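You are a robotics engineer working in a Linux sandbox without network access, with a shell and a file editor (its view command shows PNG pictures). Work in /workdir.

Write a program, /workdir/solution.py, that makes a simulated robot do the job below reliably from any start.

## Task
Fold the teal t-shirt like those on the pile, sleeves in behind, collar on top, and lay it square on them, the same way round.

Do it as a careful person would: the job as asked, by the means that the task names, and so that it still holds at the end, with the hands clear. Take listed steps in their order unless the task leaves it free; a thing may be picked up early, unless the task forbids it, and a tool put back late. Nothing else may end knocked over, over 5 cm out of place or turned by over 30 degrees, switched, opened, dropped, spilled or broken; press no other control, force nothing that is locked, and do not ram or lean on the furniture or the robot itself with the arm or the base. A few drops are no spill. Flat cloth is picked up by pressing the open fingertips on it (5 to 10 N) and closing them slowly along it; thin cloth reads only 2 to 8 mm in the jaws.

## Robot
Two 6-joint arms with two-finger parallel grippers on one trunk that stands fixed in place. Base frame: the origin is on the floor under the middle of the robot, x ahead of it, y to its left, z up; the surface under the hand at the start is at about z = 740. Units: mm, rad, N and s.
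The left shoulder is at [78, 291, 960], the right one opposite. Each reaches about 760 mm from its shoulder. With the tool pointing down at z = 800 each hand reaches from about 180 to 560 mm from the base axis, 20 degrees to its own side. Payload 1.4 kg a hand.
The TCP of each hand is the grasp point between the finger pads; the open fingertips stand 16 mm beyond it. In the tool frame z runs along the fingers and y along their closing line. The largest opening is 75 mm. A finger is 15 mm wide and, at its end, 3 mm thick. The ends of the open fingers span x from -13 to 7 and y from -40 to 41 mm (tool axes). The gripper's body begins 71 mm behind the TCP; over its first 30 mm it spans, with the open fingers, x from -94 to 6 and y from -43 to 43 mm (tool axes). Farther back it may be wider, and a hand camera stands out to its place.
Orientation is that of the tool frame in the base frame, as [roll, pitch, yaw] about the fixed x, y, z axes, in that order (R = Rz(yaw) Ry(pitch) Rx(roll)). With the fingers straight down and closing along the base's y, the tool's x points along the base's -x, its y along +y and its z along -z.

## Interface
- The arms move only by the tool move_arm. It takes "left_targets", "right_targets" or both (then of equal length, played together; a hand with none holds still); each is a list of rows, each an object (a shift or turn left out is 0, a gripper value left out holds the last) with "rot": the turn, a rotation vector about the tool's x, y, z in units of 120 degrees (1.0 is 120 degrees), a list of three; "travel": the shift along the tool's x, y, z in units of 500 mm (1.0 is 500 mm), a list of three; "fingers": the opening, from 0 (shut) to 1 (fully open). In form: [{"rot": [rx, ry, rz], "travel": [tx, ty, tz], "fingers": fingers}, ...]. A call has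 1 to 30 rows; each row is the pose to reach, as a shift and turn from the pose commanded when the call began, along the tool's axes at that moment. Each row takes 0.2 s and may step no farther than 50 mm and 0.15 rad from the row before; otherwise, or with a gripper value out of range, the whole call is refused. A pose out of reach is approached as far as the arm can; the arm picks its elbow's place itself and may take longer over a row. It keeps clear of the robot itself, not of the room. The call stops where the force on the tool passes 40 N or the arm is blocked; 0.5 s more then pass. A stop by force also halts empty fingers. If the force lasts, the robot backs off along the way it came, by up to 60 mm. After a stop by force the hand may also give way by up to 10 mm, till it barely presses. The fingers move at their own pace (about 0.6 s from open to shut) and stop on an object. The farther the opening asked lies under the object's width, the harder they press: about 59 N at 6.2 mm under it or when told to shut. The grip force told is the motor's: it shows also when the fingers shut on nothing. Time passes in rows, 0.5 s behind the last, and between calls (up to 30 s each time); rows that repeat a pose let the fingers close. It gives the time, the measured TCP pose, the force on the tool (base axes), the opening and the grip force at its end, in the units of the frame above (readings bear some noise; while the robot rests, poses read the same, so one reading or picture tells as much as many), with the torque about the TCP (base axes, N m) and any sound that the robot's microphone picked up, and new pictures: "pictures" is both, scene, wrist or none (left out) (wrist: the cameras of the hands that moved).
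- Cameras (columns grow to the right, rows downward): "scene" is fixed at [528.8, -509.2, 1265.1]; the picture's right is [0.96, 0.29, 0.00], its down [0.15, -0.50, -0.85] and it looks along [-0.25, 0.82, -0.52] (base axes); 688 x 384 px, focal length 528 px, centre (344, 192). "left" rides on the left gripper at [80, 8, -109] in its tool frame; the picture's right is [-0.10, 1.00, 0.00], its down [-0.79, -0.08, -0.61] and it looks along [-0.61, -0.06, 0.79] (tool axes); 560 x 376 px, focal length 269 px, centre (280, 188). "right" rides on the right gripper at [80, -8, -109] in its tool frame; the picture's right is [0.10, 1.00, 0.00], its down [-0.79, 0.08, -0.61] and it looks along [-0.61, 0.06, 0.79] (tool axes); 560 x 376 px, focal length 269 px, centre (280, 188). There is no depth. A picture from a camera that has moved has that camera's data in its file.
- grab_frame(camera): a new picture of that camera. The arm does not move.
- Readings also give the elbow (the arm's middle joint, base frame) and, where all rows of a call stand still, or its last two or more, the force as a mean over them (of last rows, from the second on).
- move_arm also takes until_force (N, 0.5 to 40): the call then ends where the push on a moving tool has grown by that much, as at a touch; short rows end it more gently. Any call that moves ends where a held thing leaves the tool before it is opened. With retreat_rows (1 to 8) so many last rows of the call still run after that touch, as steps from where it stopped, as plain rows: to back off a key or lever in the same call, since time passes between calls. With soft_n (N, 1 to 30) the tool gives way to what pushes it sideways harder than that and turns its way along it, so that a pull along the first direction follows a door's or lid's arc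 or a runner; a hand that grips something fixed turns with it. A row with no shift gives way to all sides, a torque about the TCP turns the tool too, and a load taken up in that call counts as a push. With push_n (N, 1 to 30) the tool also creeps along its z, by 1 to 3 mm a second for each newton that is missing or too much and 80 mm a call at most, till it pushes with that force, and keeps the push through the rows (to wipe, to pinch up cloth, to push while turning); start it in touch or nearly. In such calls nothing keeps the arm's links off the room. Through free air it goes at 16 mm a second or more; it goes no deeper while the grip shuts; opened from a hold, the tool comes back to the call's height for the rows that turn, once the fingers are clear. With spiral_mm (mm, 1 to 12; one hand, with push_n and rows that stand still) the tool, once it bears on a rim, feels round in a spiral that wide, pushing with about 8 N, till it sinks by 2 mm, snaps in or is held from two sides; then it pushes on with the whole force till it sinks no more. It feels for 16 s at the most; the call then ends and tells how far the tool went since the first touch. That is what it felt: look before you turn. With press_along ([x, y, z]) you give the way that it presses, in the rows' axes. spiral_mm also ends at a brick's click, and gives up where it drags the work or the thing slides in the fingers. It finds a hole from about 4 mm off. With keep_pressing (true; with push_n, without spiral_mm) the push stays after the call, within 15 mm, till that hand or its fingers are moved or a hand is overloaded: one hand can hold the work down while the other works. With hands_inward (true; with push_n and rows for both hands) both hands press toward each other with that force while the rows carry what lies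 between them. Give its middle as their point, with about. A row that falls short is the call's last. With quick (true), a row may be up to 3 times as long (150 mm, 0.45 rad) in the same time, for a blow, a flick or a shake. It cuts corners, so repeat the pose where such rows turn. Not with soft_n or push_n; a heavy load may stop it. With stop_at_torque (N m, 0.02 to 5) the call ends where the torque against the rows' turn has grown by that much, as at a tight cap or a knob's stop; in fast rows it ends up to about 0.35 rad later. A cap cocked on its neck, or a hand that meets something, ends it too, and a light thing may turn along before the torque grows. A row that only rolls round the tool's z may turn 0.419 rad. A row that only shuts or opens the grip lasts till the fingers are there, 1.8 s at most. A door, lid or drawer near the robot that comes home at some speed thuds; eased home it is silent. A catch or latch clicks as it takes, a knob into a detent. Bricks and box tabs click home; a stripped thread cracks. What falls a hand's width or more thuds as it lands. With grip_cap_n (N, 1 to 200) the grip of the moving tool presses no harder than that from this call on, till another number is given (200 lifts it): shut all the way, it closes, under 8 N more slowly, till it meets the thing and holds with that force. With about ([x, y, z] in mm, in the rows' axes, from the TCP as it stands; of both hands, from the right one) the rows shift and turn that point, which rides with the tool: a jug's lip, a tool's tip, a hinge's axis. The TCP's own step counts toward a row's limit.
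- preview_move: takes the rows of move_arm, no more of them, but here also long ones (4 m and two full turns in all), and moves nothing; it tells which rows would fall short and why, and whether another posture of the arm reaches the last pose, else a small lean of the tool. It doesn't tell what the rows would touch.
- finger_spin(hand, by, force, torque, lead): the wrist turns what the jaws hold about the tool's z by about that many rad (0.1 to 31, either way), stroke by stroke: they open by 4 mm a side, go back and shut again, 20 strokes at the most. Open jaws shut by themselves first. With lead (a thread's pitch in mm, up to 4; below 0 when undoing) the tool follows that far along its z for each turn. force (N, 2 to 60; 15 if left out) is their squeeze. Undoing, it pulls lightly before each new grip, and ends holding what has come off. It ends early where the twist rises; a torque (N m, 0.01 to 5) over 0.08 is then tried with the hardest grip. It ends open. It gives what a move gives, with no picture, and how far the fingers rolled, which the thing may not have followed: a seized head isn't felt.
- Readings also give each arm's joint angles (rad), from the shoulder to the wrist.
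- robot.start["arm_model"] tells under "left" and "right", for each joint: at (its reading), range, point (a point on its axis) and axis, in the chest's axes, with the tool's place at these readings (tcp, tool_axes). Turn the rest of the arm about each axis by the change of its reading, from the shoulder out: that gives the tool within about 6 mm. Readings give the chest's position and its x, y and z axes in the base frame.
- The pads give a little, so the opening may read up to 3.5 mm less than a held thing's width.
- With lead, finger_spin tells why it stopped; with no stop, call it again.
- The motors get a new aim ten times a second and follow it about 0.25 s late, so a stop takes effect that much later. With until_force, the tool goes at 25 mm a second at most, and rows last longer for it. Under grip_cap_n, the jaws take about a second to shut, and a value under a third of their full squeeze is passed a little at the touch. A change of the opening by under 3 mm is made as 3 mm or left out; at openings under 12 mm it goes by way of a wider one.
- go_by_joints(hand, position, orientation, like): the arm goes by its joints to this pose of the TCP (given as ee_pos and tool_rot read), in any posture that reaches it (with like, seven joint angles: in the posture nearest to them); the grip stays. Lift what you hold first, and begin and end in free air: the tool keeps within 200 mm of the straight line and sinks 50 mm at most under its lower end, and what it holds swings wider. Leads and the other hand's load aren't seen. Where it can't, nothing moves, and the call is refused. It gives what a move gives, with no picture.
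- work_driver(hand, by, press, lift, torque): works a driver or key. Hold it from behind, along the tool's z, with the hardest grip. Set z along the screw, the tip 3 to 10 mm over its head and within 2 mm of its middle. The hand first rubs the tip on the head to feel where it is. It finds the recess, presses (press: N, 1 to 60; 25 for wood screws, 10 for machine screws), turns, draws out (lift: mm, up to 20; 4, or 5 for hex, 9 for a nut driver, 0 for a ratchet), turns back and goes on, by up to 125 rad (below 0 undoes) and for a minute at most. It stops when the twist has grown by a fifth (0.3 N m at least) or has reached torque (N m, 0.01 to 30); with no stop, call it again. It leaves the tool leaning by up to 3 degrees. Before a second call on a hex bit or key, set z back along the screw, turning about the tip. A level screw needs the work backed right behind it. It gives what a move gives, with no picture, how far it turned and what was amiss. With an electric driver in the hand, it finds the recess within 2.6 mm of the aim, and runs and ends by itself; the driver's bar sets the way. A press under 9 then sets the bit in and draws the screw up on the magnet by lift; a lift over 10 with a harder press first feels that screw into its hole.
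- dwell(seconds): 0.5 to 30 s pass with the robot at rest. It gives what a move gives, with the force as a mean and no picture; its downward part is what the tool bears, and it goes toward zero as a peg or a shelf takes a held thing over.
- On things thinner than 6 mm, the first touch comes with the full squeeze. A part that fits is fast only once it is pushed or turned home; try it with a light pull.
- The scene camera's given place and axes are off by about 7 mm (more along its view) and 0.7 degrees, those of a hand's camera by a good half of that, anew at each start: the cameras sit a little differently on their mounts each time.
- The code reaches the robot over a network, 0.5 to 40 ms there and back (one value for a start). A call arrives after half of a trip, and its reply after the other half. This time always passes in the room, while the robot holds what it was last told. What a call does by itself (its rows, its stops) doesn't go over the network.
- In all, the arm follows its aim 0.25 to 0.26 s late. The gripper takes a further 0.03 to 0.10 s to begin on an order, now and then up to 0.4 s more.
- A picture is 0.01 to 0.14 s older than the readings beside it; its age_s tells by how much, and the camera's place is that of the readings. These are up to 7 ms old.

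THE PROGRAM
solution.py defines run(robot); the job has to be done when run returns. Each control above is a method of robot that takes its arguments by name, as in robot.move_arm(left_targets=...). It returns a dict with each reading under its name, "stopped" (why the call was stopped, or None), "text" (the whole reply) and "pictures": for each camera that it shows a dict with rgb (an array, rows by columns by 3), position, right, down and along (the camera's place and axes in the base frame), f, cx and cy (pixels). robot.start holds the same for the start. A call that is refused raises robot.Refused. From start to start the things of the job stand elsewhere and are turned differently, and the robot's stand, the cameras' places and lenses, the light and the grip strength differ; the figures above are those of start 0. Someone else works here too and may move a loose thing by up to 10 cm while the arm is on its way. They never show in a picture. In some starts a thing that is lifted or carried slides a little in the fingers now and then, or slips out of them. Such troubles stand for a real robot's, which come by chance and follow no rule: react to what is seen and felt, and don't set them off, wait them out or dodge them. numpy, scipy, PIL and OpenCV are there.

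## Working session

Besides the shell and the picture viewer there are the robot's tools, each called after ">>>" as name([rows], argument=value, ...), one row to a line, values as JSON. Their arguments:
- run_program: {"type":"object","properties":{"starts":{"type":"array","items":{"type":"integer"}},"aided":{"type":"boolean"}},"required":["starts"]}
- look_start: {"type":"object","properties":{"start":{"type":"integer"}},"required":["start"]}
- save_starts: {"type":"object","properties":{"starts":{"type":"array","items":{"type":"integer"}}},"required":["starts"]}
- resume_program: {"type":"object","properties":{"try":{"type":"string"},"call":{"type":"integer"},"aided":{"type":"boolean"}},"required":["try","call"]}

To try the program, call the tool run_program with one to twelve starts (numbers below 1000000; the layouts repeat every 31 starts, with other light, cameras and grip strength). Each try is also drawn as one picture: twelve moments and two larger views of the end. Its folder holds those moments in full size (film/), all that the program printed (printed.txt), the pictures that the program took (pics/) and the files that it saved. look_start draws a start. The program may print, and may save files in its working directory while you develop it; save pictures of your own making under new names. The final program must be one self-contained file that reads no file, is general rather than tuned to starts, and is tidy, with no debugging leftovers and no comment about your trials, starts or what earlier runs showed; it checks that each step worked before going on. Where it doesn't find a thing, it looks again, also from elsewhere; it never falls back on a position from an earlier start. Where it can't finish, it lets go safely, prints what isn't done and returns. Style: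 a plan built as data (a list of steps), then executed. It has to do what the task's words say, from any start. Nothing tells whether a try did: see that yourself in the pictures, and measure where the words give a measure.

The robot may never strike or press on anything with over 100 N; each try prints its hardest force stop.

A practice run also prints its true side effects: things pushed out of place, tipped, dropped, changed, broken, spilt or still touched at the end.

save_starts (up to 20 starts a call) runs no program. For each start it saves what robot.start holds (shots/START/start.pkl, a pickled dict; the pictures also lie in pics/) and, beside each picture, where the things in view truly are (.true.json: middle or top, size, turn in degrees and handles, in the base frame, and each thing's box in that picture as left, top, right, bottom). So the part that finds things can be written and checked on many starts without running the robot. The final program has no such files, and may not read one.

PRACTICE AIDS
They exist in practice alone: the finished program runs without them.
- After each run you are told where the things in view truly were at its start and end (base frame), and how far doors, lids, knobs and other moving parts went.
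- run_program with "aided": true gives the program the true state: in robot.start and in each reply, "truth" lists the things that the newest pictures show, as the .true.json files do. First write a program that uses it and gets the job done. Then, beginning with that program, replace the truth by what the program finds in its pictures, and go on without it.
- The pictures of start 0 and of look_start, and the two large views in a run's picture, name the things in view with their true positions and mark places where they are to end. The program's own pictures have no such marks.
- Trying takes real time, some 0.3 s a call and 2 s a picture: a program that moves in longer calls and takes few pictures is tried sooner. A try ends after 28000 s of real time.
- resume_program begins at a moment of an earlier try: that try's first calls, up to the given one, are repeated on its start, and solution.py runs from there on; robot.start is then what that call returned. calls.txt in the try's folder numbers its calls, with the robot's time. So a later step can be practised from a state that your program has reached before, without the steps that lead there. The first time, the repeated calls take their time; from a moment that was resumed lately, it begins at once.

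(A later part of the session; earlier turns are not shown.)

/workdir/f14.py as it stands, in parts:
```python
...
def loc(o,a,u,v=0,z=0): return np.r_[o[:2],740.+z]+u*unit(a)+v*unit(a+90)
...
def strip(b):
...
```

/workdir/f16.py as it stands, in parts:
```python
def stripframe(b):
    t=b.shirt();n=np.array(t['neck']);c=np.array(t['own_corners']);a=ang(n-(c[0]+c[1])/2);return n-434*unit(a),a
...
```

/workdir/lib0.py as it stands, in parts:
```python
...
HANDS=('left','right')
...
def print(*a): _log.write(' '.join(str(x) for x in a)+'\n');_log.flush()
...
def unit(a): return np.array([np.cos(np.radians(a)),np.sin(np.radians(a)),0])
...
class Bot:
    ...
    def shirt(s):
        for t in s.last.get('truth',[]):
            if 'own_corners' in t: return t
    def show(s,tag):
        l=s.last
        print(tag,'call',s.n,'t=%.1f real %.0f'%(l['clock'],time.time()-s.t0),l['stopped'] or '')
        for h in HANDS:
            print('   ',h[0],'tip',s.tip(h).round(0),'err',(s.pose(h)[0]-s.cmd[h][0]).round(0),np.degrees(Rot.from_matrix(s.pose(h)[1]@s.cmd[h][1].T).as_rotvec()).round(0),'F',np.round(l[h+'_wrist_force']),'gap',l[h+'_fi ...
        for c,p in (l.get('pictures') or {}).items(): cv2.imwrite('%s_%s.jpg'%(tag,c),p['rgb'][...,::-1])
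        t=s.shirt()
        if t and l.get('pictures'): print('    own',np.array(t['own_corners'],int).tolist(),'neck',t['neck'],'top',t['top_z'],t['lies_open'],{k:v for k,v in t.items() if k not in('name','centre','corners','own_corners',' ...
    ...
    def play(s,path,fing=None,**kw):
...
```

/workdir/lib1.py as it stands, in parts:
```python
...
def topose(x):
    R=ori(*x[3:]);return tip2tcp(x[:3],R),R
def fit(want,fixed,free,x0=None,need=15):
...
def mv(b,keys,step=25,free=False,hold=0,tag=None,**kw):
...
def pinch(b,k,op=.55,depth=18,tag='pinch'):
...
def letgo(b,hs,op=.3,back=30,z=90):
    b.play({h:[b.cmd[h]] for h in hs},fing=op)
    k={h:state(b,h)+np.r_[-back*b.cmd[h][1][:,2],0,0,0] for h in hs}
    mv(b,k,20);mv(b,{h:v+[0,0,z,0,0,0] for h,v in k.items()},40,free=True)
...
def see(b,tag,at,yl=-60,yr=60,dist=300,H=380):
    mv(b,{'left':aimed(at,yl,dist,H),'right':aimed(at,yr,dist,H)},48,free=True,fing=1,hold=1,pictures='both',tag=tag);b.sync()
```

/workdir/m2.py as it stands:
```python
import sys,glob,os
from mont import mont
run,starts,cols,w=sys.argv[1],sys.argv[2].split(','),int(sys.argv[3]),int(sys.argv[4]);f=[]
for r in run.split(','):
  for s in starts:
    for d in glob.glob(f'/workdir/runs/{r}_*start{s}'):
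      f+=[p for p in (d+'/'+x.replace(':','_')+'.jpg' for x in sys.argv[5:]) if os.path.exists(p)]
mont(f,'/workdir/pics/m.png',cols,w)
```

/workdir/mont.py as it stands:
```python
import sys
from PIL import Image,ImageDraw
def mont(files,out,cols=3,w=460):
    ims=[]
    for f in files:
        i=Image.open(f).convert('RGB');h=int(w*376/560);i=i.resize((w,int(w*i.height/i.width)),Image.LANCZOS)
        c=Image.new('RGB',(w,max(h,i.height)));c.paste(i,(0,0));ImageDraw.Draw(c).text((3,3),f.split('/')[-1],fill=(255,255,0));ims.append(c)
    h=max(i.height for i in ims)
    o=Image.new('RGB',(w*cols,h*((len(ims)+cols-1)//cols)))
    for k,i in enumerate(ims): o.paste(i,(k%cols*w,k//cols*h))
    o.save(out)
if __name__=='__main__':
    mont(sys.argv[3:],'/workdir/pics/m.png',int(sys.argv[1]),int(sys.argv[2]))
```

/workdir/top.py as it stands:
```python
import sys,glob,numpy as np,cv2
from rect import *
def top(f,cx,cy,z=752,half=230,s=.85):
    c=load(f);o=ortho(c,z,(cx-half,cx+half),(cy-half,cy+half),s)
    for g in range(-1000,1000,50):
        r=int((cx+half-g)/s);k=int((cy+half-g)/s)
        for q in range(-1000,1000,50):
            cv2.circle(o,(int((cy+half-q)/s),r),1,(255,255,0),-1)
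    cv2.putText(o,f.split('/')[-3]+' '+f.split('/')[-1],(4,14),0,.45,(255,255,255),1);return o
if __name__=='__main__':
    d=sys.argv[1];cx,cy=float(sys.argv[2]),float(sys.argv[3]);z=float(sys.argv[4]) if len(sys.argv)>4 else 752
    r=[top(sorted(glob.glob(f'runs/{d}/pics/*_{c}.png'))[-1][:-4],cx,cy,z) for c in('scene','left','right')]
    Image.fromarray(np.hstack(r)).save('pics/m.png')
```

View /workdir/pics/m.png

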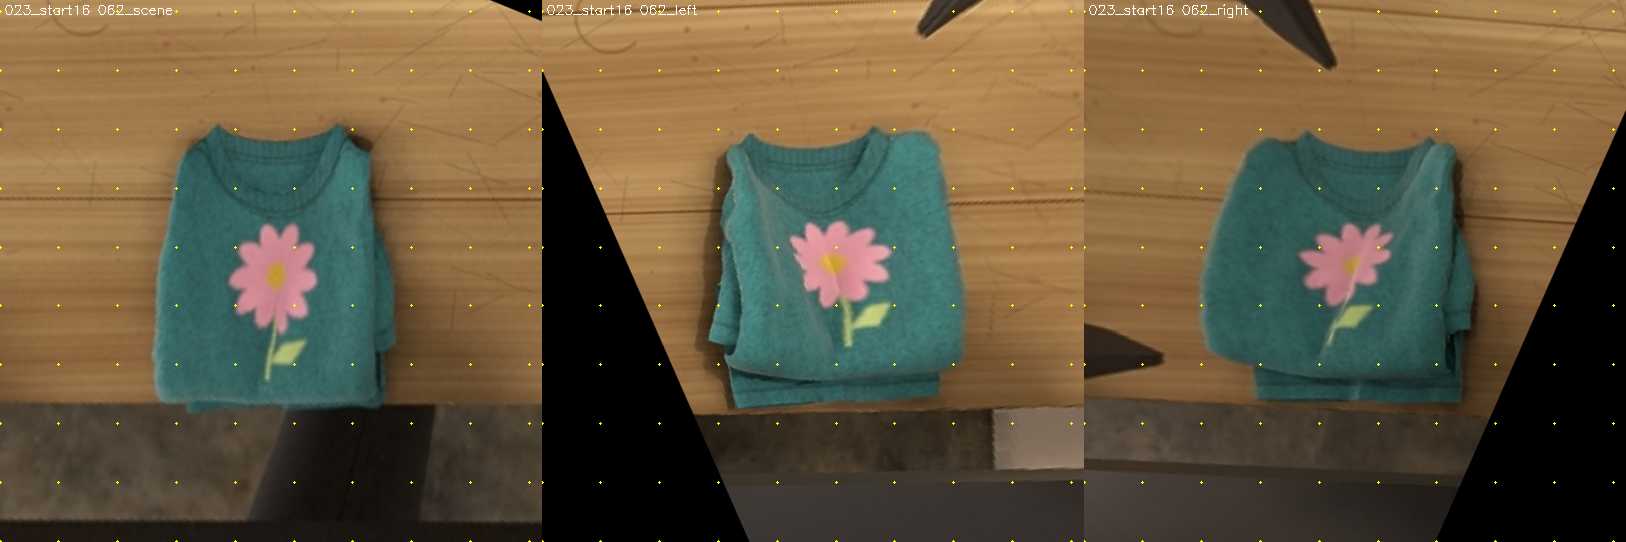

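```bash
cd /workdir
cat e12.py e13.py; grep -v "{'left" runs/015_start0/log.txt | cut -c1-150 | head -30;  grep -A3 pinch runs/016_start0/log.txt runs/017_start20/log.txt runs/018_start0/log.txt -h| cut -c1-150
```

```text
def run(robot):
    b=Bot(robot);b.n=26
    t=b.shirt();c=np.array(t['own_corners']);n=np.array(t['neck']);a=ang(n-(c[0]+c[1])/2);m=n-214*unit(a);m[2]=740;print(m,a)
    h,hw={(461,276):(235,55),(420,289):(135,70)}.get(tuple(np.round(n[:2]).astype(int)),(175,58));u=unit(a);print(h,hw)
    def ln(x,z,r=0,e=3):
        c=m+x*u+z*Z;w=(hw+e)*unit(a+90)
        return {'left':(c+w,a-90,30,r),'right':(c-w,a-90,0,r)}
    pinch(b,ln(0,0,0,0),op=.5)
    mv(b,[ln(0,h,10)],hold=2,fing=0,pictures='both',tag='up')
    x=-max(218-h,0)-np.sqrt(max(218**2-h*h,0))*.9
    mv(b,[ln(x-20,h-15,25)],hold=2,fing=0,pictures='both',tag='turned');x=-218-max(218-h,0)
    mv(b,[ln(x+25,min(50,h),35),ln(x,12,35)],22,hold=1,fing=0,pictures='both',tag='down')
    letgo(b,HANDS);view(b,'end',(450,60,1030),(450,-200,1030))
def run(robot):
    b=Bot(robot);at=b.shirt()['centre']
    see(b,'s1',at);see(b,'s2',at,-110,110,300,200)
[400.05637     75.93134528 740.        ] 84.65258689021164
135 70
pinch call 30 t=73.5 real 43 
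    l tip [349.  81. 749.] err [17. -2. 26.] [-1. -6.  5.] F [-1.  8. 18.] gap 3.3 58.8
    r tip [466.  54. 747.] err [ -3. -15.  25.] [-4.  4.  4.] F [-3. -8.  8.] gap 6.6 28.2
    own [[338, -124, 742], [428, -123, 742], [370, 198, 752], [390, 189, 741]] neck [415.0, 273.0, 742.0] top 768.0 0.5 
up call 31 t=76.1 real 61 
    l tip [331. 103. 874.] err [ 4. 19. -1.] [ 2. -2.  6.] F [ 7.  8. -1.] gap 3.3 58.4
    r tip [447.  55. 860.] err [-24. -13. -15.] [-6.  6.  6.] F [-5. -6. -1.] gap 6.3 27.4
    own [[322, -38, 742], [425, -58, 741], [345, 160, 758], [361, 147, 741]] neck [394.0, 238.0, 742.0] top 877.0 0.37 
turned call 32 t=79.6 real 83 
    l tip [ 302. -175.  867.] err [-2. -2.  7.] [-0. -2.  0.] F [ 0.  6. -1.] gap 3.3 58.8
    r tip [ 444. -175.  855.] err [-3. 12. -5.] [-1.  4.  0.] F [3. 0. 0.] gap 6.0 26.1
    own [[333, -150, 741], [440, -90, 745], [344, -67, 752], [329, -91, 741]] neck [335.0, -16.0, 742.0] top 866.0 0.26 
down call 33 t=82.2 real 102 
    l tip [ 289. -226.  783.] err [-12.  -9.  30.] [ 2. -9. -2.] F [-10.   7.   6.] gap 3.0 58.9
    r tip [ 447. -225.  752.] err [ 3.  5. -0.] [-0.  1.  1.] F [ 2. -5. -1.] gap 4.8 59.0
    own [[332, -158, 741], [436, -99, 745], [337, -83, 755], [326, -106, 741]] neck [324.0, -31.0, 742.0] top 784.0 0.33 
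end call 37 t=92.6 real 131 
    l tip [ 441.   53. 1036.] err [-10.  -6.   7.] [-0. -1. -1.] F [-5.  4. -2.] gap 75.0 0.0
    r tip [ 460. -188. 1031.] err [10. 13.  1.] [ 0. -0. -0.] F [-8. -3. -6.] gap 75.0 0.0
    own [[339, -161, 741], [438, -96, 746], [340, -84, 752], [328, -109, 741]] neck [324.0, -33.0, 742.0] top 777.0 0.34 
pinch call 30 t=72.0 real 28 
    l tip [348. 106. 749.] err [22.  3. 26.] [-1. -7.  7.] F [-1. 11. 16.] gap 3.9 21.3
    r tip [426.  55. 746.] err [ 1. -3. 24.] [-1.  2.  7.] F [-2. -7.  6.] gap 1.8 33.2
    own [[264, -82, 742], [330, -113, 742], [387, 217, 750], [438, 183, 741]] neck [452.0, 272.0, 742.0] top 764.0 0.51 
--
pinch call 30 t=73.7 real 28 
    l tip [323.  85. 751.] err [-11.  -8.  29.] [-1.  2. -2.] F [-7.  5. 28.] gap 4.1 17.0
    r tip [445.  84. 757.] err [-4.  1. 35.] [2. 2. 1.] F [-1. -4.  9.] gap 0.0 43.1
    own [[316, -120, 742], [418, -120, 741], [359, 218, 746], [438, 206, 741]] neck [391.0, 288.0, 742.0] top 762.0 0.55 
```

```bash
cd /workdir && cat > f18.py <<'E'
def mir(o,a,u,v,z,T=35,r=0):
    return {'left':(loc(o,a,u,v,z),a-90,T,r),'right':(loc(o,a,u,-v,z),a+90,T,-r)}
def tuck(b,o,a,U=140,v=70):
    pinch(b,mir(o,a,U,v,0),op=.55,depth=15,tag='Tpinch')
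    P=lambda x,z,r=0:mir(o,a,U+x,v+4,z,35,r)
    mv(b,[P(8,50),P(50,110),P(U-20,U+8)],25,fing=0,hold=2,pictures='both',tag='Tup')
    mv(b,[P(U-20,U-15,5),P(55,80,20),P(5,35,30),P(-15,14,30)],20,fing=0,hold=1,pictures='both',tag='Tdown')
    letgo(b,HANDS);see(b,'T',loc(o,a,280))
def roll(b,o,a,U=140,F=232,v=68):
    pinch(b,mir(o,a,F,v,0),op=.5,depth=10,tag='Rpinch')
    P=lambda x,z,r=0:mir(o,a,x,v+4,z,35,r);d=F-U
    mv(b,[P(F-10,50),P(U+25,d),P(U,d+5,5)],25,fing=0,hold=1,pictures='both',tag='Rup')
    mv(b,[P(U-d/2,d/2+25,20),P(U-d+5,35,30),P(U-d-10,14,30)],20,fing=0,hold=1,pictures='both',tag='Rdown')
    letgo(b,HANDS);see(b,'R',loc(o,a,U-d+110))
E
cat > e18.py <<'E'
def run(robot):
    b=Bot(robot);o,a=stripframe(b);print(o,a);tuck(b,o,a)
    n=np.array(b.shirt()['neck']);o=n-434*unit(a);roll(b,o,a)
E
cat lib0.py col.py lib1.py f14.py f16.py f18.py e18.py > solution.py
```

```text
(no output)
```

>>> resume_program(try="019_start16", call=29, aided=true)

```text
start 16: the program ran to its end; ended at 102 s after 20 calls; force stops 0; side effects: none; picture: runs/024_start16/film.png
truly, at the start (base frame, mm): teal t-shirt middle [559.0, -33.0, 742.0], its own corners (two of the hem, then the upper outer ends) [[278.0, 16.0, 742.0], [423.0, -284.0, 742.0], [772.0, -211.0, 743.0], [552.0, 244.0, 743.0]], the middle of its top edge [741.0, 55.0, 742.0], 100% lying open; folded teal t-shirt middle [392.0, -545.0, 771.0], turned -96.0 degrees; folded teal t-shirt middle [402.0, -548.0, 750.0], turned -98.0 degrees
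truly, at the end (base frame, mm): teal t-shirt middle [284.0, 12.0, 759.0], its own corners (two of the hem, then the upper outer ends) [[287.0, 49.0, 749.0], [265.0, -34.0, 776.0], [342.0, 69.0, 765.0], [333.0, -26.0, 741.0]], the middle of its top edge [398.0, 27.0, 742.0], 25% lying open
```

```bash
cd /workdir && cat > lg.sh <<'E'
#!/bin/bash
# compact log: lg.sh RUNDIR
python3 - "$@" <<'P'
import sys,re,glob
for a in sys.argv[1:]:
  for d in sorted(glob.glob('/workdir/runs/'+a)):
    print('==',d.split('/')[-1]);o=''
    for l in open(d+'/log.txt'):
        l=l.rstrip()
        if l.lstrip().startswith("{'"): continue
        m=re.match(r'\s+([lr]) tip \[(.*?)\].*F \[(.*?)\] gap (\S+)',l)
        if m: o+=' | %s %s F%s g%s'%(m[1],','.join(m[2].replace('.','').split()),m[3].split()[-1].strip('.'),m[4]);continue
        m=re.match(r'\s+own (.*) neck (.*) top (\S+)',l)
        if m: o+=' | '+re.sub(r'\.0| ','',m[1]+'n'+m[2]+'t'+m[3]);continue
        o+='\n'+re.sub(r' t=.*?real \d+','',l)[:110]
    print(o)
P
E
chmod +x lg.sh; ./lg.sh 024_start16; python3 m2.py 024 16 4 480 Tpinch:scene Tpinch:left Tup:scene Tdown:scene T:scene T:left Rpinch:scene Rup:scene Rdown:scene R:scene R:left R:right 
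```

```text
== 024_start16

[206.01094038  16.08157912 742.        ] -0.4068271002720625
Tpinch call 4 | l 356,72,748 F11 g3.4 | r 353,-43,749 F13 g3.8 | [[225,45,742],[230,-6,741],[570,58,745],[555,-43,741]]n[631,12,742]t768
Tup call 5 | l 462,87,894 F-1 g3.4 | r 462,-61,891 F-1 g3.8 | [[453,48,755],[455,-19,754],[555,58,745],[539,-43,741]]n[617,12,742]t902
Tdown call 6 | l 334,85,760 F3 g3.4 | r 331,-57,760 F3 g3.8 | [[451,47,742],[448,-27,745],[548,59,745],[532,-43,741]]n[610,12,742]t771
T call 10 | l 392,173,1032 F-4 g74.9 | r 391,-142,1031 F-4 g74.9 | [[451,47,741],[448,-27,744],[548,59,745],[533,-43,741]]n[610,12,742]t772
Rpinch call 14 | l 420,72,753 F8 g3.8 | r 416,-45,753 F9 g4.2 | [[449,45,741],[450,-24,746],[545,59,745],[531,-42,741]]n[604,13,742]t776
Rup call 15 | l 315,81,840 F0 g3.8 | r 314,-52,838 F-1 g4.2 | [[318,55,760],[339,-31,799],[408,65,748],[389,-34,741]]n[467,17,742]t853
Rdown call 16 | l 218,79,759 F3 g3.4 | r 221,-46,765 F6 g3.8 | [[289,52,748],[260,-31,768],[342,71,766],[333,-25,741]]n[399,28,742]t785
R call 20 | l 242,168,1029 F-4 g74.9 | r 242,-140,1026 F-2 g74.9 | [[287,49,749],[265,-34,776],[342,69,765],[333,-26,741]]n[398,27,742]t789
```

View /workdir/pics/m.png

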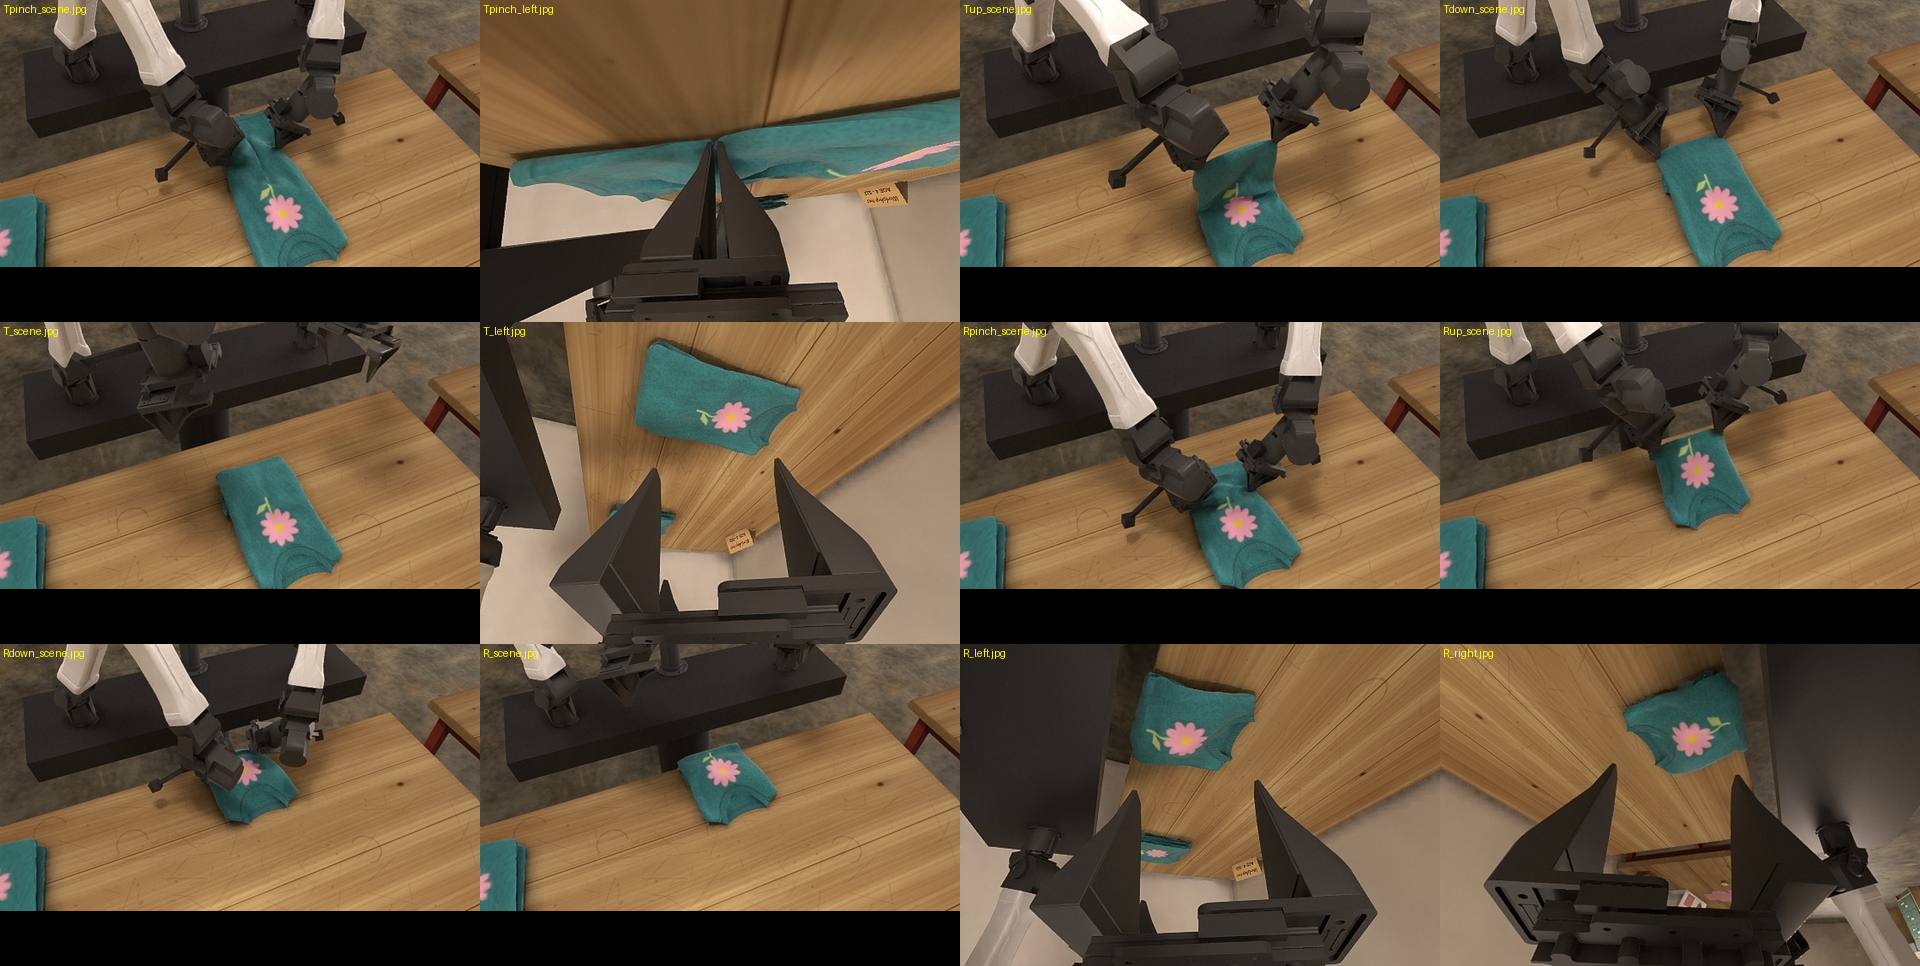

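```bash
cd /workdir
cat > e19.py <<'E'
def run(robot):
    b=Bot(robot);o,a=stripframe(b);print(o,a);U=205;v=70
    pinch(b,mir(o,a,U,v,0),op=.55,depth=15,tag='Tpinch')
    P=lambda x,z,r=0:mir(o,a,U+x,v+4,z,35,r)
    mv(b,[P(8,50),P(50,120),P(120,175),P(U-10,U-2)],25,fing=0,hold=2,pictures='both',tag='Tup')
    mv(b,[P(U-25,U-15,5),P(100,125,15)],25,fing=0,hold=1,pictures='both',tag='Tmid')
    mv(b,[P(55,80,20),P(5,35,30),P(-15,14,30)],20,fing=0,hold=1,pictures='both',tag='Tdown')
    letgo(b,HANDS);see(b,'T',loc(o,a,300))
E
cat lib0.py col.py lib1.py f14.py f16.py f18.py e19.py > solution.py
```

```text
(no output)
```

>>> resume_program(try="019_start16", call=29, aided=true)

```text
start 16: the program ran to its end; ended at 88 s after 11 calls; force stops 0; side effects: none; picture: runs/025_start16/film.png
truly, at the start (base frame, mm): teal t-shirt middle [559.0, -33.0, 742.0], its own corners (two of the hem, then the upper outer ends) [[278.0, 16.0, 742.0], [423.0, -284.0, 742.0], [772.0, -211.0, 743.0], [552.0, 244.0, 743.0]], the middle of its top edge [741.0, 55.0, 742.0], 100% lying open; folded teal t-shirt middle [392.0, -545.0, 771.0], turned -96.0 degrees; folded teal t-shirt middle [402.0, -548.0, 750.0], turned -98.0 degrees
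truly, at the end (base frame, mm): teal t-shirt middle [500.0, 12.0, 756.0], its own corners (two of the hem, then the upper outer ends) [[577.0, 59.0, 742.0], [540.0, -78.0, 744.0], [587.0, 0.0, 741.0], [565.0, 11.0, 745.0]], the middle of its top edge [611.0, 24.0, 742.0], 32% lying open
```

```bash
cd /workdir && cat > e20.py <<'E'
def run(robot):
    b=Bot(robot);o,a=stripframe(b);print(o,a);tuck(b,o,a,100)
    n=np.array(b.shirt()['neck']);o=n-434*unit(a);roll(b,o,a,104,216,70)
E
cat lib0.py col.py lib1.py f14.py f16.py f18.py e20.py > solution.py
```

```text
(no output)
```

>>> resume_program(try="019_start16", call=29, aided=true)

```text
start 16: the program ran to its end; ended at 113 s after 21 calls; force stops 0; side effects: none; picture: runs/026_start16/film.png
truly, at the start (base frame, mm): teal t-shirt middle [559.0, -33.0, 742.0], its own corners (two of the hem, then the upper outer ends) [[278.0, 16.0, 742.0], [423.0, -284.0, 742.0], [772.0, -211.0, 743.0], [552.0, 244.0, 743.0]], the middle of its top edge [741.0, 55.0, 742.0], 100% lying open; folded teal t-shirt middle [392.0, -545.0, 771.0], turned -96.0 degrees; folded teal t-shirt middle [402.0, -548.0, 750.0], turned -98.0 degrees
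truly, at the end (base frame, mm): teal t-shirt middle [251.0, 14.0, 752.0], its own corners (two of the hem, then the upper outer ends) [[261.0, 45.0, 763.0], [293.0, -59.0, 750.0], [306.0, 51.0, 763.0], [309.0, -18.0, 741.0]], the middle of its top edge [370.0, 4.0, 742.0], 27% lying open
```

```bash
cd /workdir && ./lg.sh 025_start16 026_start16; python3 m2.py 025,026 16 4 480 Tup:scene Tmid:scene Rup:scene T:scene T:left T:right R:scene R:left R:right
```

```text
== 025_start16

[206.01094038  16.08157912 742.        ] -0.4068271002720625
Tpinch call 4 | l 419,75,749 F9 g3.8 | r 416,-49,749 F11 g2.7 | [[231,39,742],[237,-10,742],[570,59,745],[558,-43,741]]n[632,15,742]t769
Tup call 5 | l 599,85,942 F-2 g3.8 | r 598,-61,947 F-2 g2.7 | [[576,49,742],[566,-69,744],[592,-1,744],[590,7,760]]n[625,12,742]t954
Tmid call 6 | l 508,85,864 F-0 g3.8 | r 506,-59,862 F-0 g2.7 | [[576,50,742],[553,-75,742],[589,-2,741],[578,10,746]]n[629,10,743]t870
Tdown call 7 | l 398,84,762 F2 g3.4 | r 396,-59,761 F2 g2.3 | [[577,59,743],[540,-78,744],[586,-1,741],[564,11,746]]n[611,24,742]t781
T call 11 | l 413,170,1033 F-4 g74.9 | r 410,-144,1031 F-5 g74.9 | [[577,59,742],[540,-78,744],[587,0,741],[565,11,745]]n[611,24,742]t781
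== 026_start16

[206.01094038  16.08157912 742.        ] -0.4068271002720625
Tpinch call 4 | l 323,70,748 F12 g4.2 | r 311,-38,749 F16 g2.3 | [[226,44,742],[227,5,741],[574,57,745],[557,-44,741]]n[636,9,742]t770
Tup call 5 | l 383,88,851 F-1 g3.8 | r 382,-62,849 F-0 g2.3 | [[356,45,757],[328,-62,742],[555,62,745],[543,-40,741]]n[619,17,742]t864
Tdown call 6 | l 296,85,761 F3 g3.4 | r 289,-57,759 F1 g2.3 | [[367,38,750],[327,-62,741],[548,61,745],[534,-41,741]]n[611,15,742]t776
T call 10 | l 393,172,1033 F-2 g74.9 | r 392,-143,1031 F-3 g74.9 | [[367,38,745],[327,-62,741],[548,61,745],[534,-41,741]]n[611,15,742]t782
Rpinch call 14 | l 400,77,749 F9 g2.3 | r 400,-43,750 F7 g2.3 | [[367,37,746],[327,-62,741],[544,57,745],[529,-42,741]]n[600,6,742]t781
Rup call 15 | l 280,86,859 F-1 g2.3 | r 280,-52,858 F-1 g2.3 | [[330,43,772],[326,-62,742],[374,52,747],[368,-27,741]]n[443,-3,742]t866
TIGHT Rdown [  12.  -16.   15.   51.  -17.    0.   13.  160.   92.  754. -150.   65.
  -43.  158.  -56.  754.   88.   24.   71.]
NOTE ['the left forearm leant on something, up to 23 N']
NOTE ['the left forearm leant on something, up to 19 N', 'stopped in row 4 (left hand): the arm was blocked; t
Rdown call 17 stopped in row 4 (left hand): the arm was blocked; the commanded pose is now the measured one | l 168,87,781 F-0 g2.3 | r 170,-49,781 F2 g1.9 | [[260,45,764],[290,-58,751],[305,51,764],[308,-18,741]]n[370,4,742]t786
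NOTE ['the right forearm leant on something, up to 13 N', 'stopped in row 3 (left hand): the arm was blocked; 
R call 21 | l 189,174,1024 F-2 g74.9 | r 190,-139,1025 F-2 g74.9 | [[261,45,763],[293,-59,750],[306,51,763],[309,-18,741]]n[370,4,742]t780
```

View /workdir/pics/m.png

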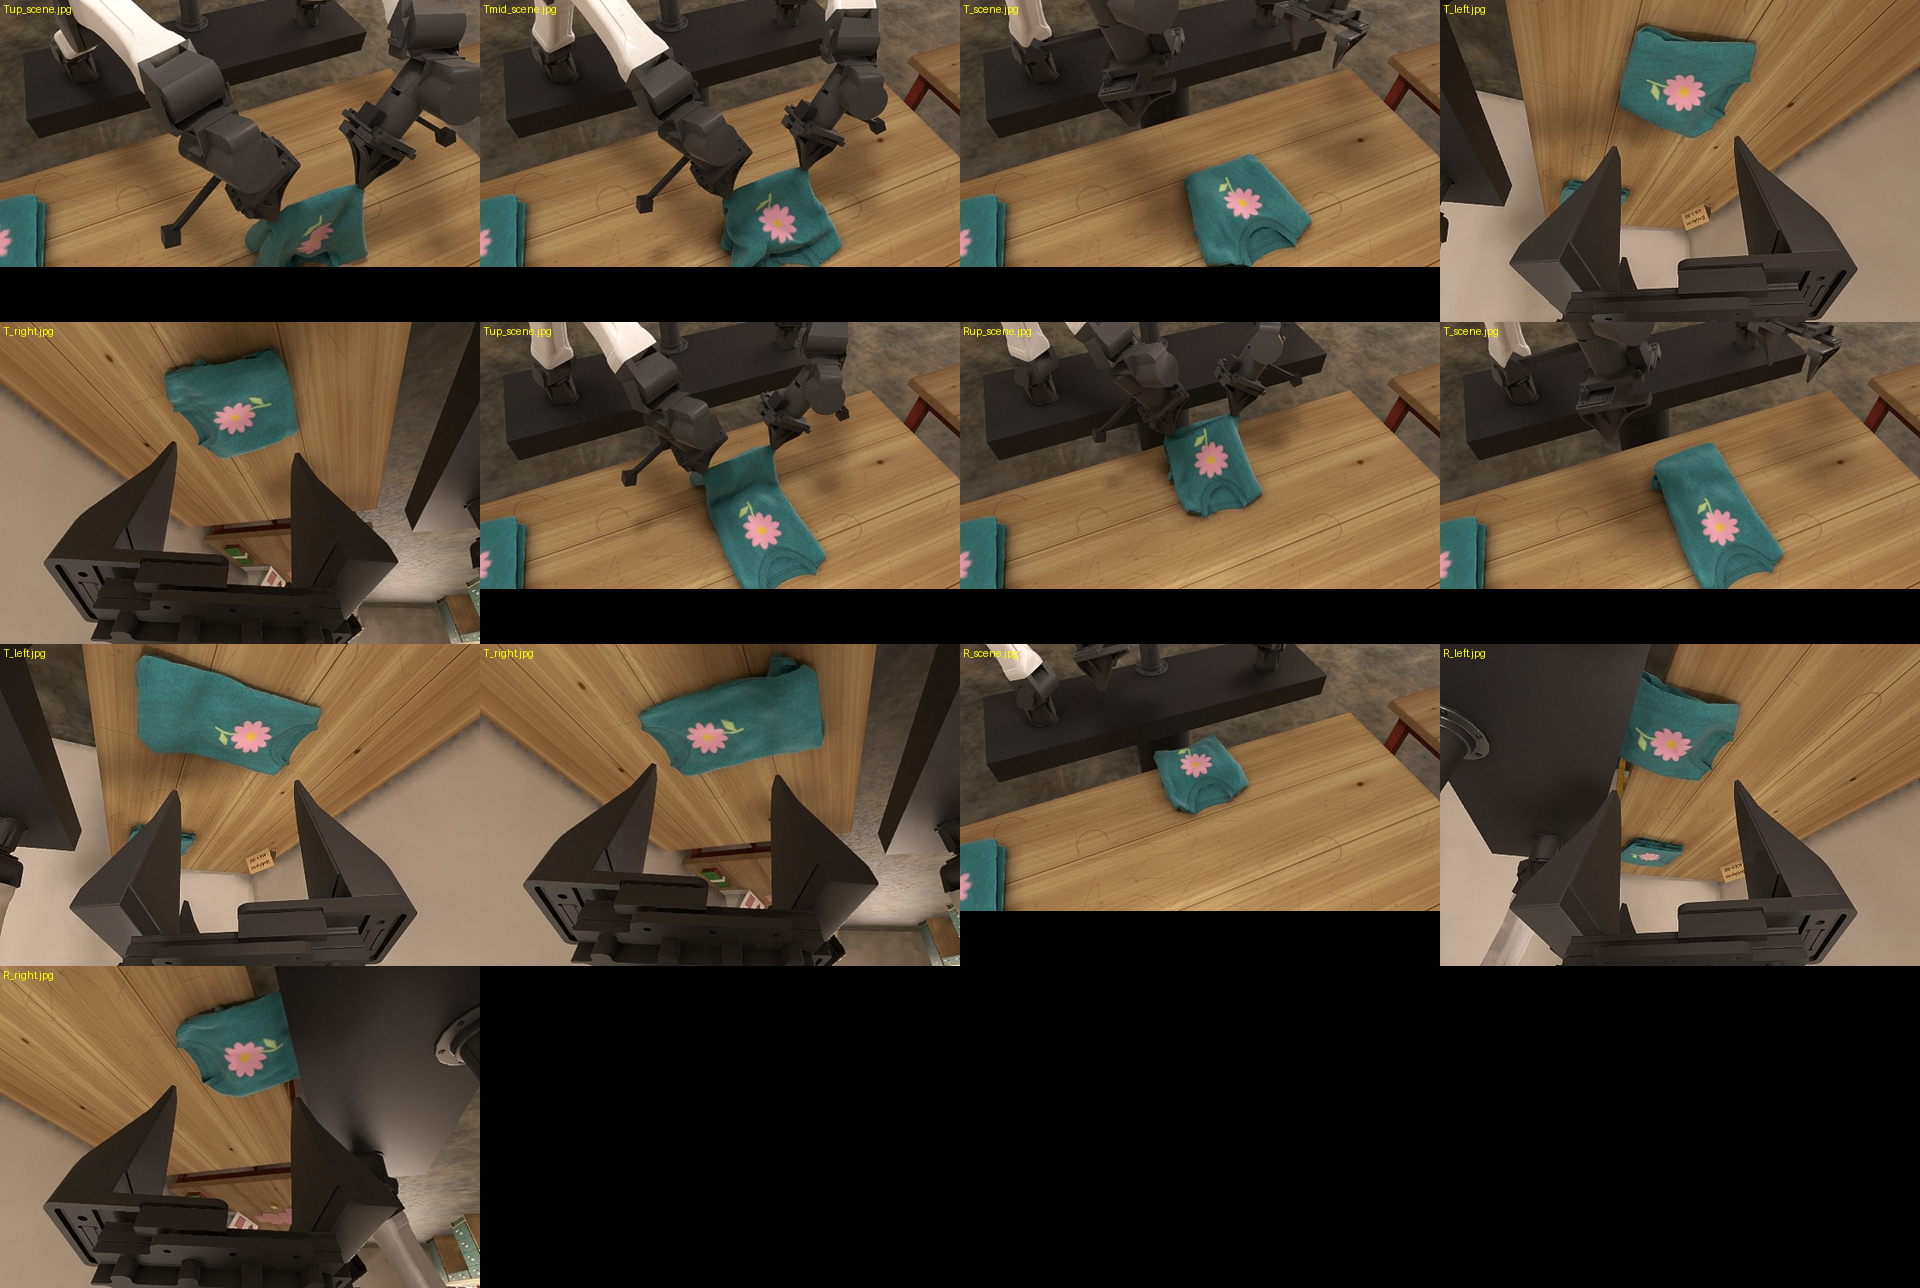

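```bash
cd /workdir
cat > e21.py <<'E'
def run(robot):
    b=Bot(robot);o,a=stripframe(b);print(o,a);U=212;v=78
    pinch(b,mir(o,a,U,v,0),op=.55,depth=15,tag='Tpinch')
    P=lambda x,z,r=0:mir(o,a,U+x,v,z,35,r)
    mv(b,[P(8,50),P(30,95)],25,fing=0,hold=1,pictures='both',tag='Tup')
    ks=[P(70,140),P(135,185),P(175,200),P(140,165,5),P(85,115,15),P(50,78,20),P(25,55,25),P(5,35,30),P(-5,24,30),P(-15,14,30)]
    b.play({h:[topose(np.r_[k[h][0],k[h][1:]]) for k in ks] for h in HANDS},fing=0,quick=True,pictures='both');b.show('Tdown')
    letgo(b,HANDS);see(b,'T',loc(o,a,300))
E
cat lib0.py col.py lib1.py f14.py f16.py f18.py e21.py > solution.py
```

```text
(no output)
```

>>> resume_program(try="019_start16", call=29, aided=true)

```text
start 16: the program ran to its end; ended at 80 s after 10 calls; force stops 0; side effects: none; picture: runs/027_start16/film.png
truly, at the start (base frame, mm): teal t-shirt middle [559.0, -33.0, 742.0], its own corners (two of the hem, then the upper outer ends) [[278.0, 16.0, 742.0], [423.0, -284.0, 742.0], [772.0, -211.0, 743.0], [552.0, 244.0, 743.0]], the middle of its top edge [741.0, 55.0, 742.0], 100% lying open; folded teal t-shirt middle [392.0, -545.0, 771.0], turned -96.0 degrees; folded teal t-shirt middle [402.0, -548.0, 750.0], turned -98.0 degrees
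truly, at the end (base frame, mm): teal t-shirt middle [445.0, 12.0, 747.0], its own corners (two of the hem, then the upper outer ends) [[216.0, 36.0, 742.0], [220.0, -5.0, 742.0], [576.0, 58.0, 745.0], [560.0, -44.0, 741.0]], the middle of its top edge [640.0, 13.0, 742.0], 51% lying open
```

```bash
cd /workdir && ./lg.sh 027_start16; python3 top.py 025_start16 500 20 768 && cp pics/m.png pics/m1.png && python3 top.py 027_start16 500 20 768 && python3 -c "
from PIL import Image;import numpy as np
Image.fromarray(np.vstack([np.array(Image.open('pics/m1.png'))[60:-60],np.array(Image.open('pics/m.png'))[60:-60]])).save('pics/m.png')"
```

```text
== 027_start16

[206.01094038  16.08157912 742.        ] -0.4068271002720625
Tpinch call 4 | l 416,91,746 F10 g0.0 | r 415,-66,746 F13 g0.0 | [[216,36,742],[220,-5,742],[576,58,745],[560,-44,741]]n[640,13,742]t764
NOTE ['stopped in row 4 (left hand): the held thing left the tool; the commanded pose is now the measured one'
Tup call 5 stopped in row 4 (left hand): the held thing left the tool; the commanded pose is now the measured  | l 425,91,800 F-0 g0.0 | r 426,-64,798 F0 g0.0 | [[216,36,742],[220,-5,742],[576,58,745],[560,-44,741]]n[640,13,742]t764
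NOTE ['left hand out of reach, approached as far as the arm can: row 2 (row 2: joint 4 at its end (1 is at the
Tdown call 6 | l 545,90,923 F-0 g0.0 | r 548,-60,924 F-0 g0.0 | [[216,36,742],[220,-5,742],[576,58,745],[560,-44,741]]n[640,13,742]t764
T call 10 | l 421,172,1025 F2 g74.9 | r 415,-147,1024 F-0 g74.5 | [[216,36,742],[220,-5,742],[576,58,745],[560,-44,741]]n[640,13,742]t764
```

View /workdir/pics/m.png

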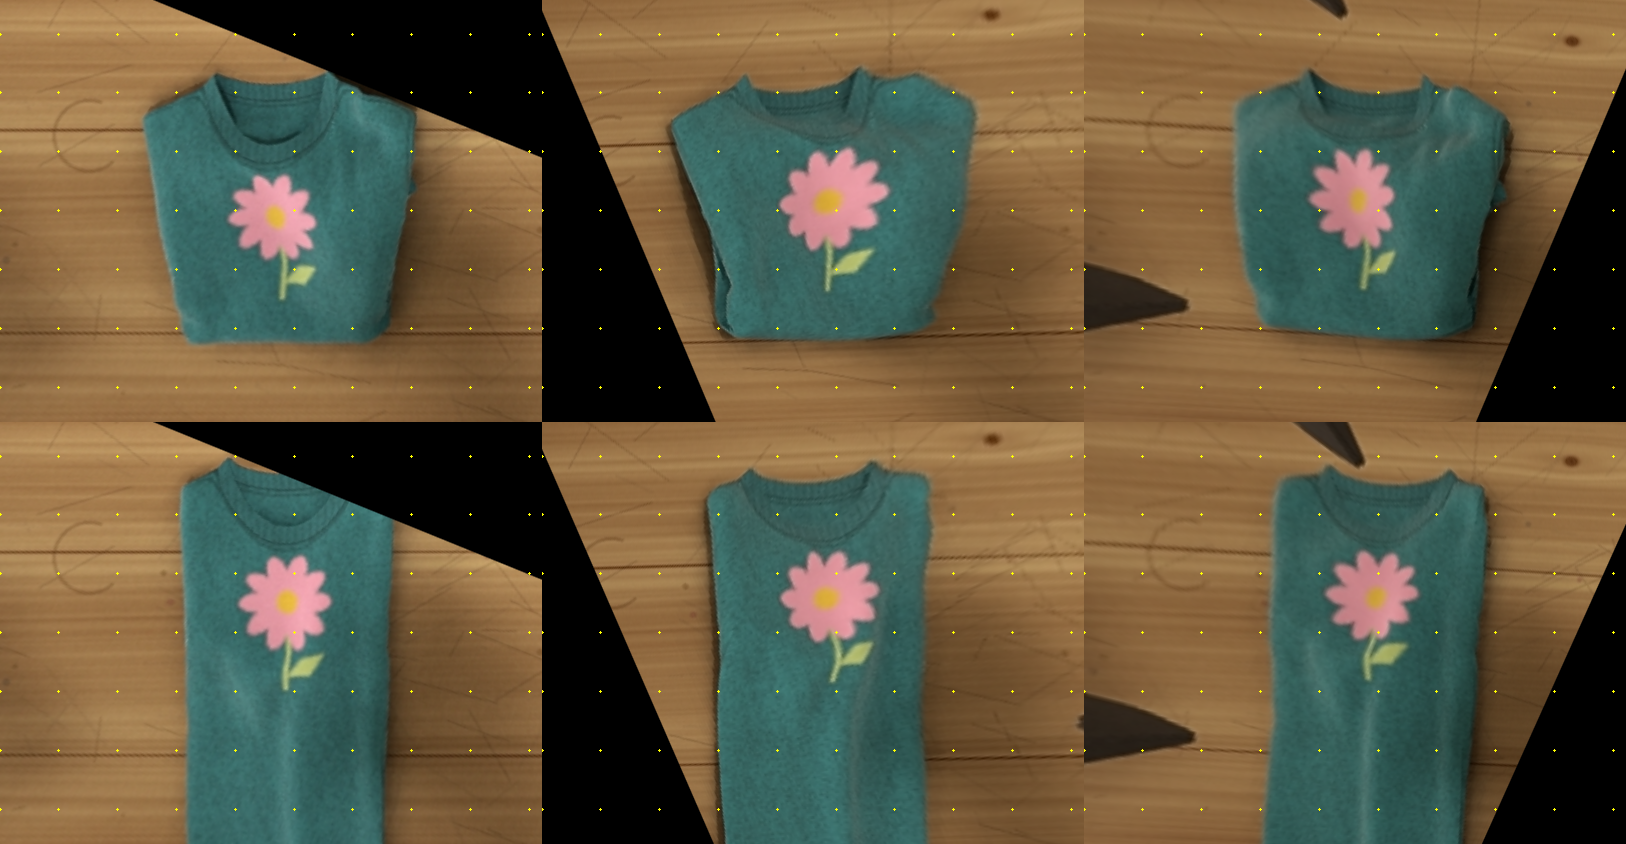

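```bash
cd /workdir && cat > e21.py <<'E'
def run(robot):
    b=Bot(robot);o,a=stripframe(b);print(o,a);U=197;v=66
    pinch(b,mir(o,a,U,v,0),op=.55,depth=15,tag='Tpinch')
    P=lambda x,z,r=0:mir(o,a,U+x,v+4,z,35,r)
    mv(b,[P(8,50),P(30,95)],25,fing=0,hold=1,pictures='both',tag='Tup')
    ks=[P(70,135),P(125,172),P(165,188),P(130,155,5),P(80,110,15),P(50,78,20),P(25,55,25),P(5,35,30),P(-5,24,30),P(-15,14,30)]
    ks=[fit({h:np.r_[k[h][0],k[h][1:]] for h in HANDS},{},False)[0] for k in ks];print([k['left'].round() for k in ks])
    b.play({h:[topose(k[h]) for k in ks] for h in HANDS},fing=0,quick=True,pictures='both');b.show('Tdown')
    letgo(b,HANDS);see(b,'T',loc(o,a,300))
E
cat lib0.py col.py lib1.py f14.py f16.py f18.py e21.py > solution.py
cat > tp.sh <<'E'
#!/bin/bash
# tp.sh cx cy z RUNDIR... : stacked top views
cd /workdir; python3 - "$@" <<'P'
import sys,glob,numpy as np
from top import *
cx,cy,z=map(float,sys.argv[1:4]);rows=[]
for a in sys.argv[4:]:
  for d in sorted(glob.glob('runs/'+a)):
    rows.append(np.hstack([top(sorted(glob.glob(f'{d}/pics/*_{c}.png'))[-1][:-4],cx,cy,z,190,1.0) for c in('scene','left','right')]))
if len(rows)>3:
    if len(rows)%2: rows.append(rows[0]*0)
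    rows=[np.hstack(rows[i:i+2]) for i in range(0,len(rows),2)]
Image.fromarray(np.vstack(rows)).save('pics/m.png')
P
E
chmod +x tp.sh
```

```text
(no output)
```

>>> resume_program(try="019_start16", call=29, aided=true)

```text
start 16: the program ran to its end; ended at 84 s after 10 calls; force stops 0; side effects: none; picture: runs/028_start16/film.png
truly, at the start (base frame, mm): teal t-shirt middle [559.0, -33.0, 742.0], its own corners (two of the hem, then the upper outer ends) [[278.0, 16.0, 742.0], [423.0, -284.0, 742.0], [772.0, -211.0, 743.0], [552.0, 244.0, 743.0]], the middle of its top edge [741.0, 55.0, 742.0], 100% lying open; folded teal t-shirt middle [392.0, -545.0, 771.0], turned -96.0 degrees; folded teal t-shirt middle [402.0, -548.0, 750.0], turned -98.0 degrees
truly, at the end (base frame, mm): teal t-shirt middle [489.0, 18.0, 755.0], its own corners (two of the hem, then the upper outer ends) [[521.0, 69.0, 743.0], [523.0, -21.0, 742.0], [554.0, 45.0, 749.0], [532.0, 20.0, 741.0]], the middle of its top edge [607.0, 16.0, 742.0], 31% lying open
```

```bash
cd /workdir && ./lg.sh 028_start16; ./tp.sh 500 20 768 028_start16
```

```text
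== 028_start16

[206.01094038  16.08157912 742.        ] -0.4068271002720625
Tpinch call 4 | l 412,70,749 F9 g4.6 | r 410,-43,750 F11 g4.6 | [[232,40,742],[237,-10,742],[570,58,745],[556,-44,741]]n[631,11,742]t769
Tup call 5 | l 425,82,831 F-2 g4.2 | r 426,-55,830 F-2 g4.2 | [[279,38,742],[284,-11,742],[555,60,745],[535,-41,741]]n[618,11,742]t838
[array([474.,  84., 875., -90.,  35.,   0.]), array([528.,  84., 912., -90.,  35.,   0.]), array([568.,  84., 
Tdown call 6 | l 394,80,763 F4 g4.2 | r 389,-54,760 F2 g4.2 | [[521,68,743],[523,-21,742],[554,45,749],[532,20,741]]n[607,16,742]t787
T call 10 | l 411,173,1032 F-4 g74.9 | r 412,-141,1032 F-3 g74.9 | [[521,69,743],[523,-21,742],[554,45,749],[532,20,741]]n[607,16,742]t788
```

View /workdir/pics/m.png

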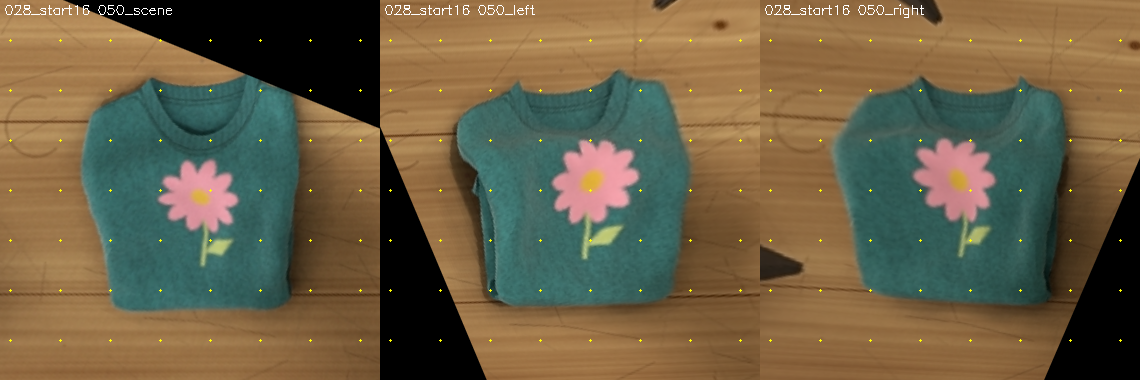

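```bash
cd /workdir
cat > e22.py <<'E'
def run(robot):
    b=Bot(robot);o,a=stripframe(b);print(o,a);U=187;v=66
    pinch(b,mir(o,a,U,v,0),op=.55,depth=15,tag='Tpinch')
    P=lambda x,z,r=0:mir(o,a,U+x,v+4,z,35,r)
    mv(b,[P(8,50),P(30,95),P(75,135),P(125,152)],30,fing=0,hold=1,pictures='both',tag='Tup')
    mv(b,[P(-20,152,10),P(-55,130,15)],35,fing=0,pictures='both',tag='Tmid')
    mv(b,[P(-90,85,20),P(-112,40,30),P(-125,14,30)],25,fing=0,hold=1,pictures='both',tag='Tdown')
    letgo(b,HANDS);see(b,'T',loc(o,a,180))
E
cat lib0.py col.py lib1.py f14.py f16.py f18.py e22.py > solution.py
```

```text
(no output)
```

>>> resume_program(try="019_start16", call=29, aided=true)

```text
start 16: the program ran to its end; ended at 86 s after 11 calls; force stops 0; side effects: none; picture: runs/029_start16/film.png
truly, at the start (base frame, mm): teal t-shirt middle [559.0, -33.0, 742.0], its own corners (two of the hem, then the upper outer ends) [[278.0, 16.0, 742.0], [423.0, -284.0, 742.0], [772.0, -211.0, 743.0], [552.0, 244.0, 743.0]], the middle of its top edge [741.0, 55.0, 742.0], 100% lying open; folded teal t-shirt middle [392.0, -545.0, 771.0], turned -96.0 degrees; folded teal t-shirt middle [402.0, -548.0, 750.0], turned -98.0 degrees
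truly, at the end (base frame, mm): teal t-shirt middle [369.0, 16.0, 752.0], its own corners (two of the hem, then the upper outer ends) [[427.0, 57.0, 744.0], [428.0, -33.0, 744.0], [440.0, 60.0, 747.0], [426.0, -26.0, 749.0]], the middle of its top edge [503.0, 14.0, 742.0], 32% lying open
```

>>> resume_program(try="019_start8", call=20, aided=true)

```text
start 8: the program ran to its end; ended at 77 s after 11 calls; force stops 0; side effects: none; picture: runs/030_start8/film.png
truly, at the start (base frame, mm): teal t-shirt middle [431.0, 91.0, 742.0], its own corners (two of the hem, then the upper outer ends) [[177.0, 220.0, 742.0], [228.0, -109.0, 742.0], [583.0, -141.0, 743.0], [505.0, 358.0, 743.0]], the middle of its top edge [631.0, 122.0, 742.0], 100% lying open; folded teal t-shirt middle [394.0, -436.0, 771.0], turned -62.0 degrees; folded teal t-shirt middle [400.0, -432.0, 750.0], turned -64.0 degrees
truly, at the end (base frame, mm): teal t-shirt middle [357.0, -4.0, 750.0], its own corners (two of the hem, then the upper outer ends) [[405.0, 37.0, 746.0], [410.0, -87.0, 747.0], [432.0, -2.0, 741.0], [424.0, -34.0, 745.0]], the middle of its top edge [494.0, 5.0, 742.0], 36% lying open; folded teal t-shirt middle [394.0, -436.0, 771.0], turned -62.0 degrees; folded teal t-shirt middle [400.0, -432.0, 750.0], turned -64.0 degrees
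```

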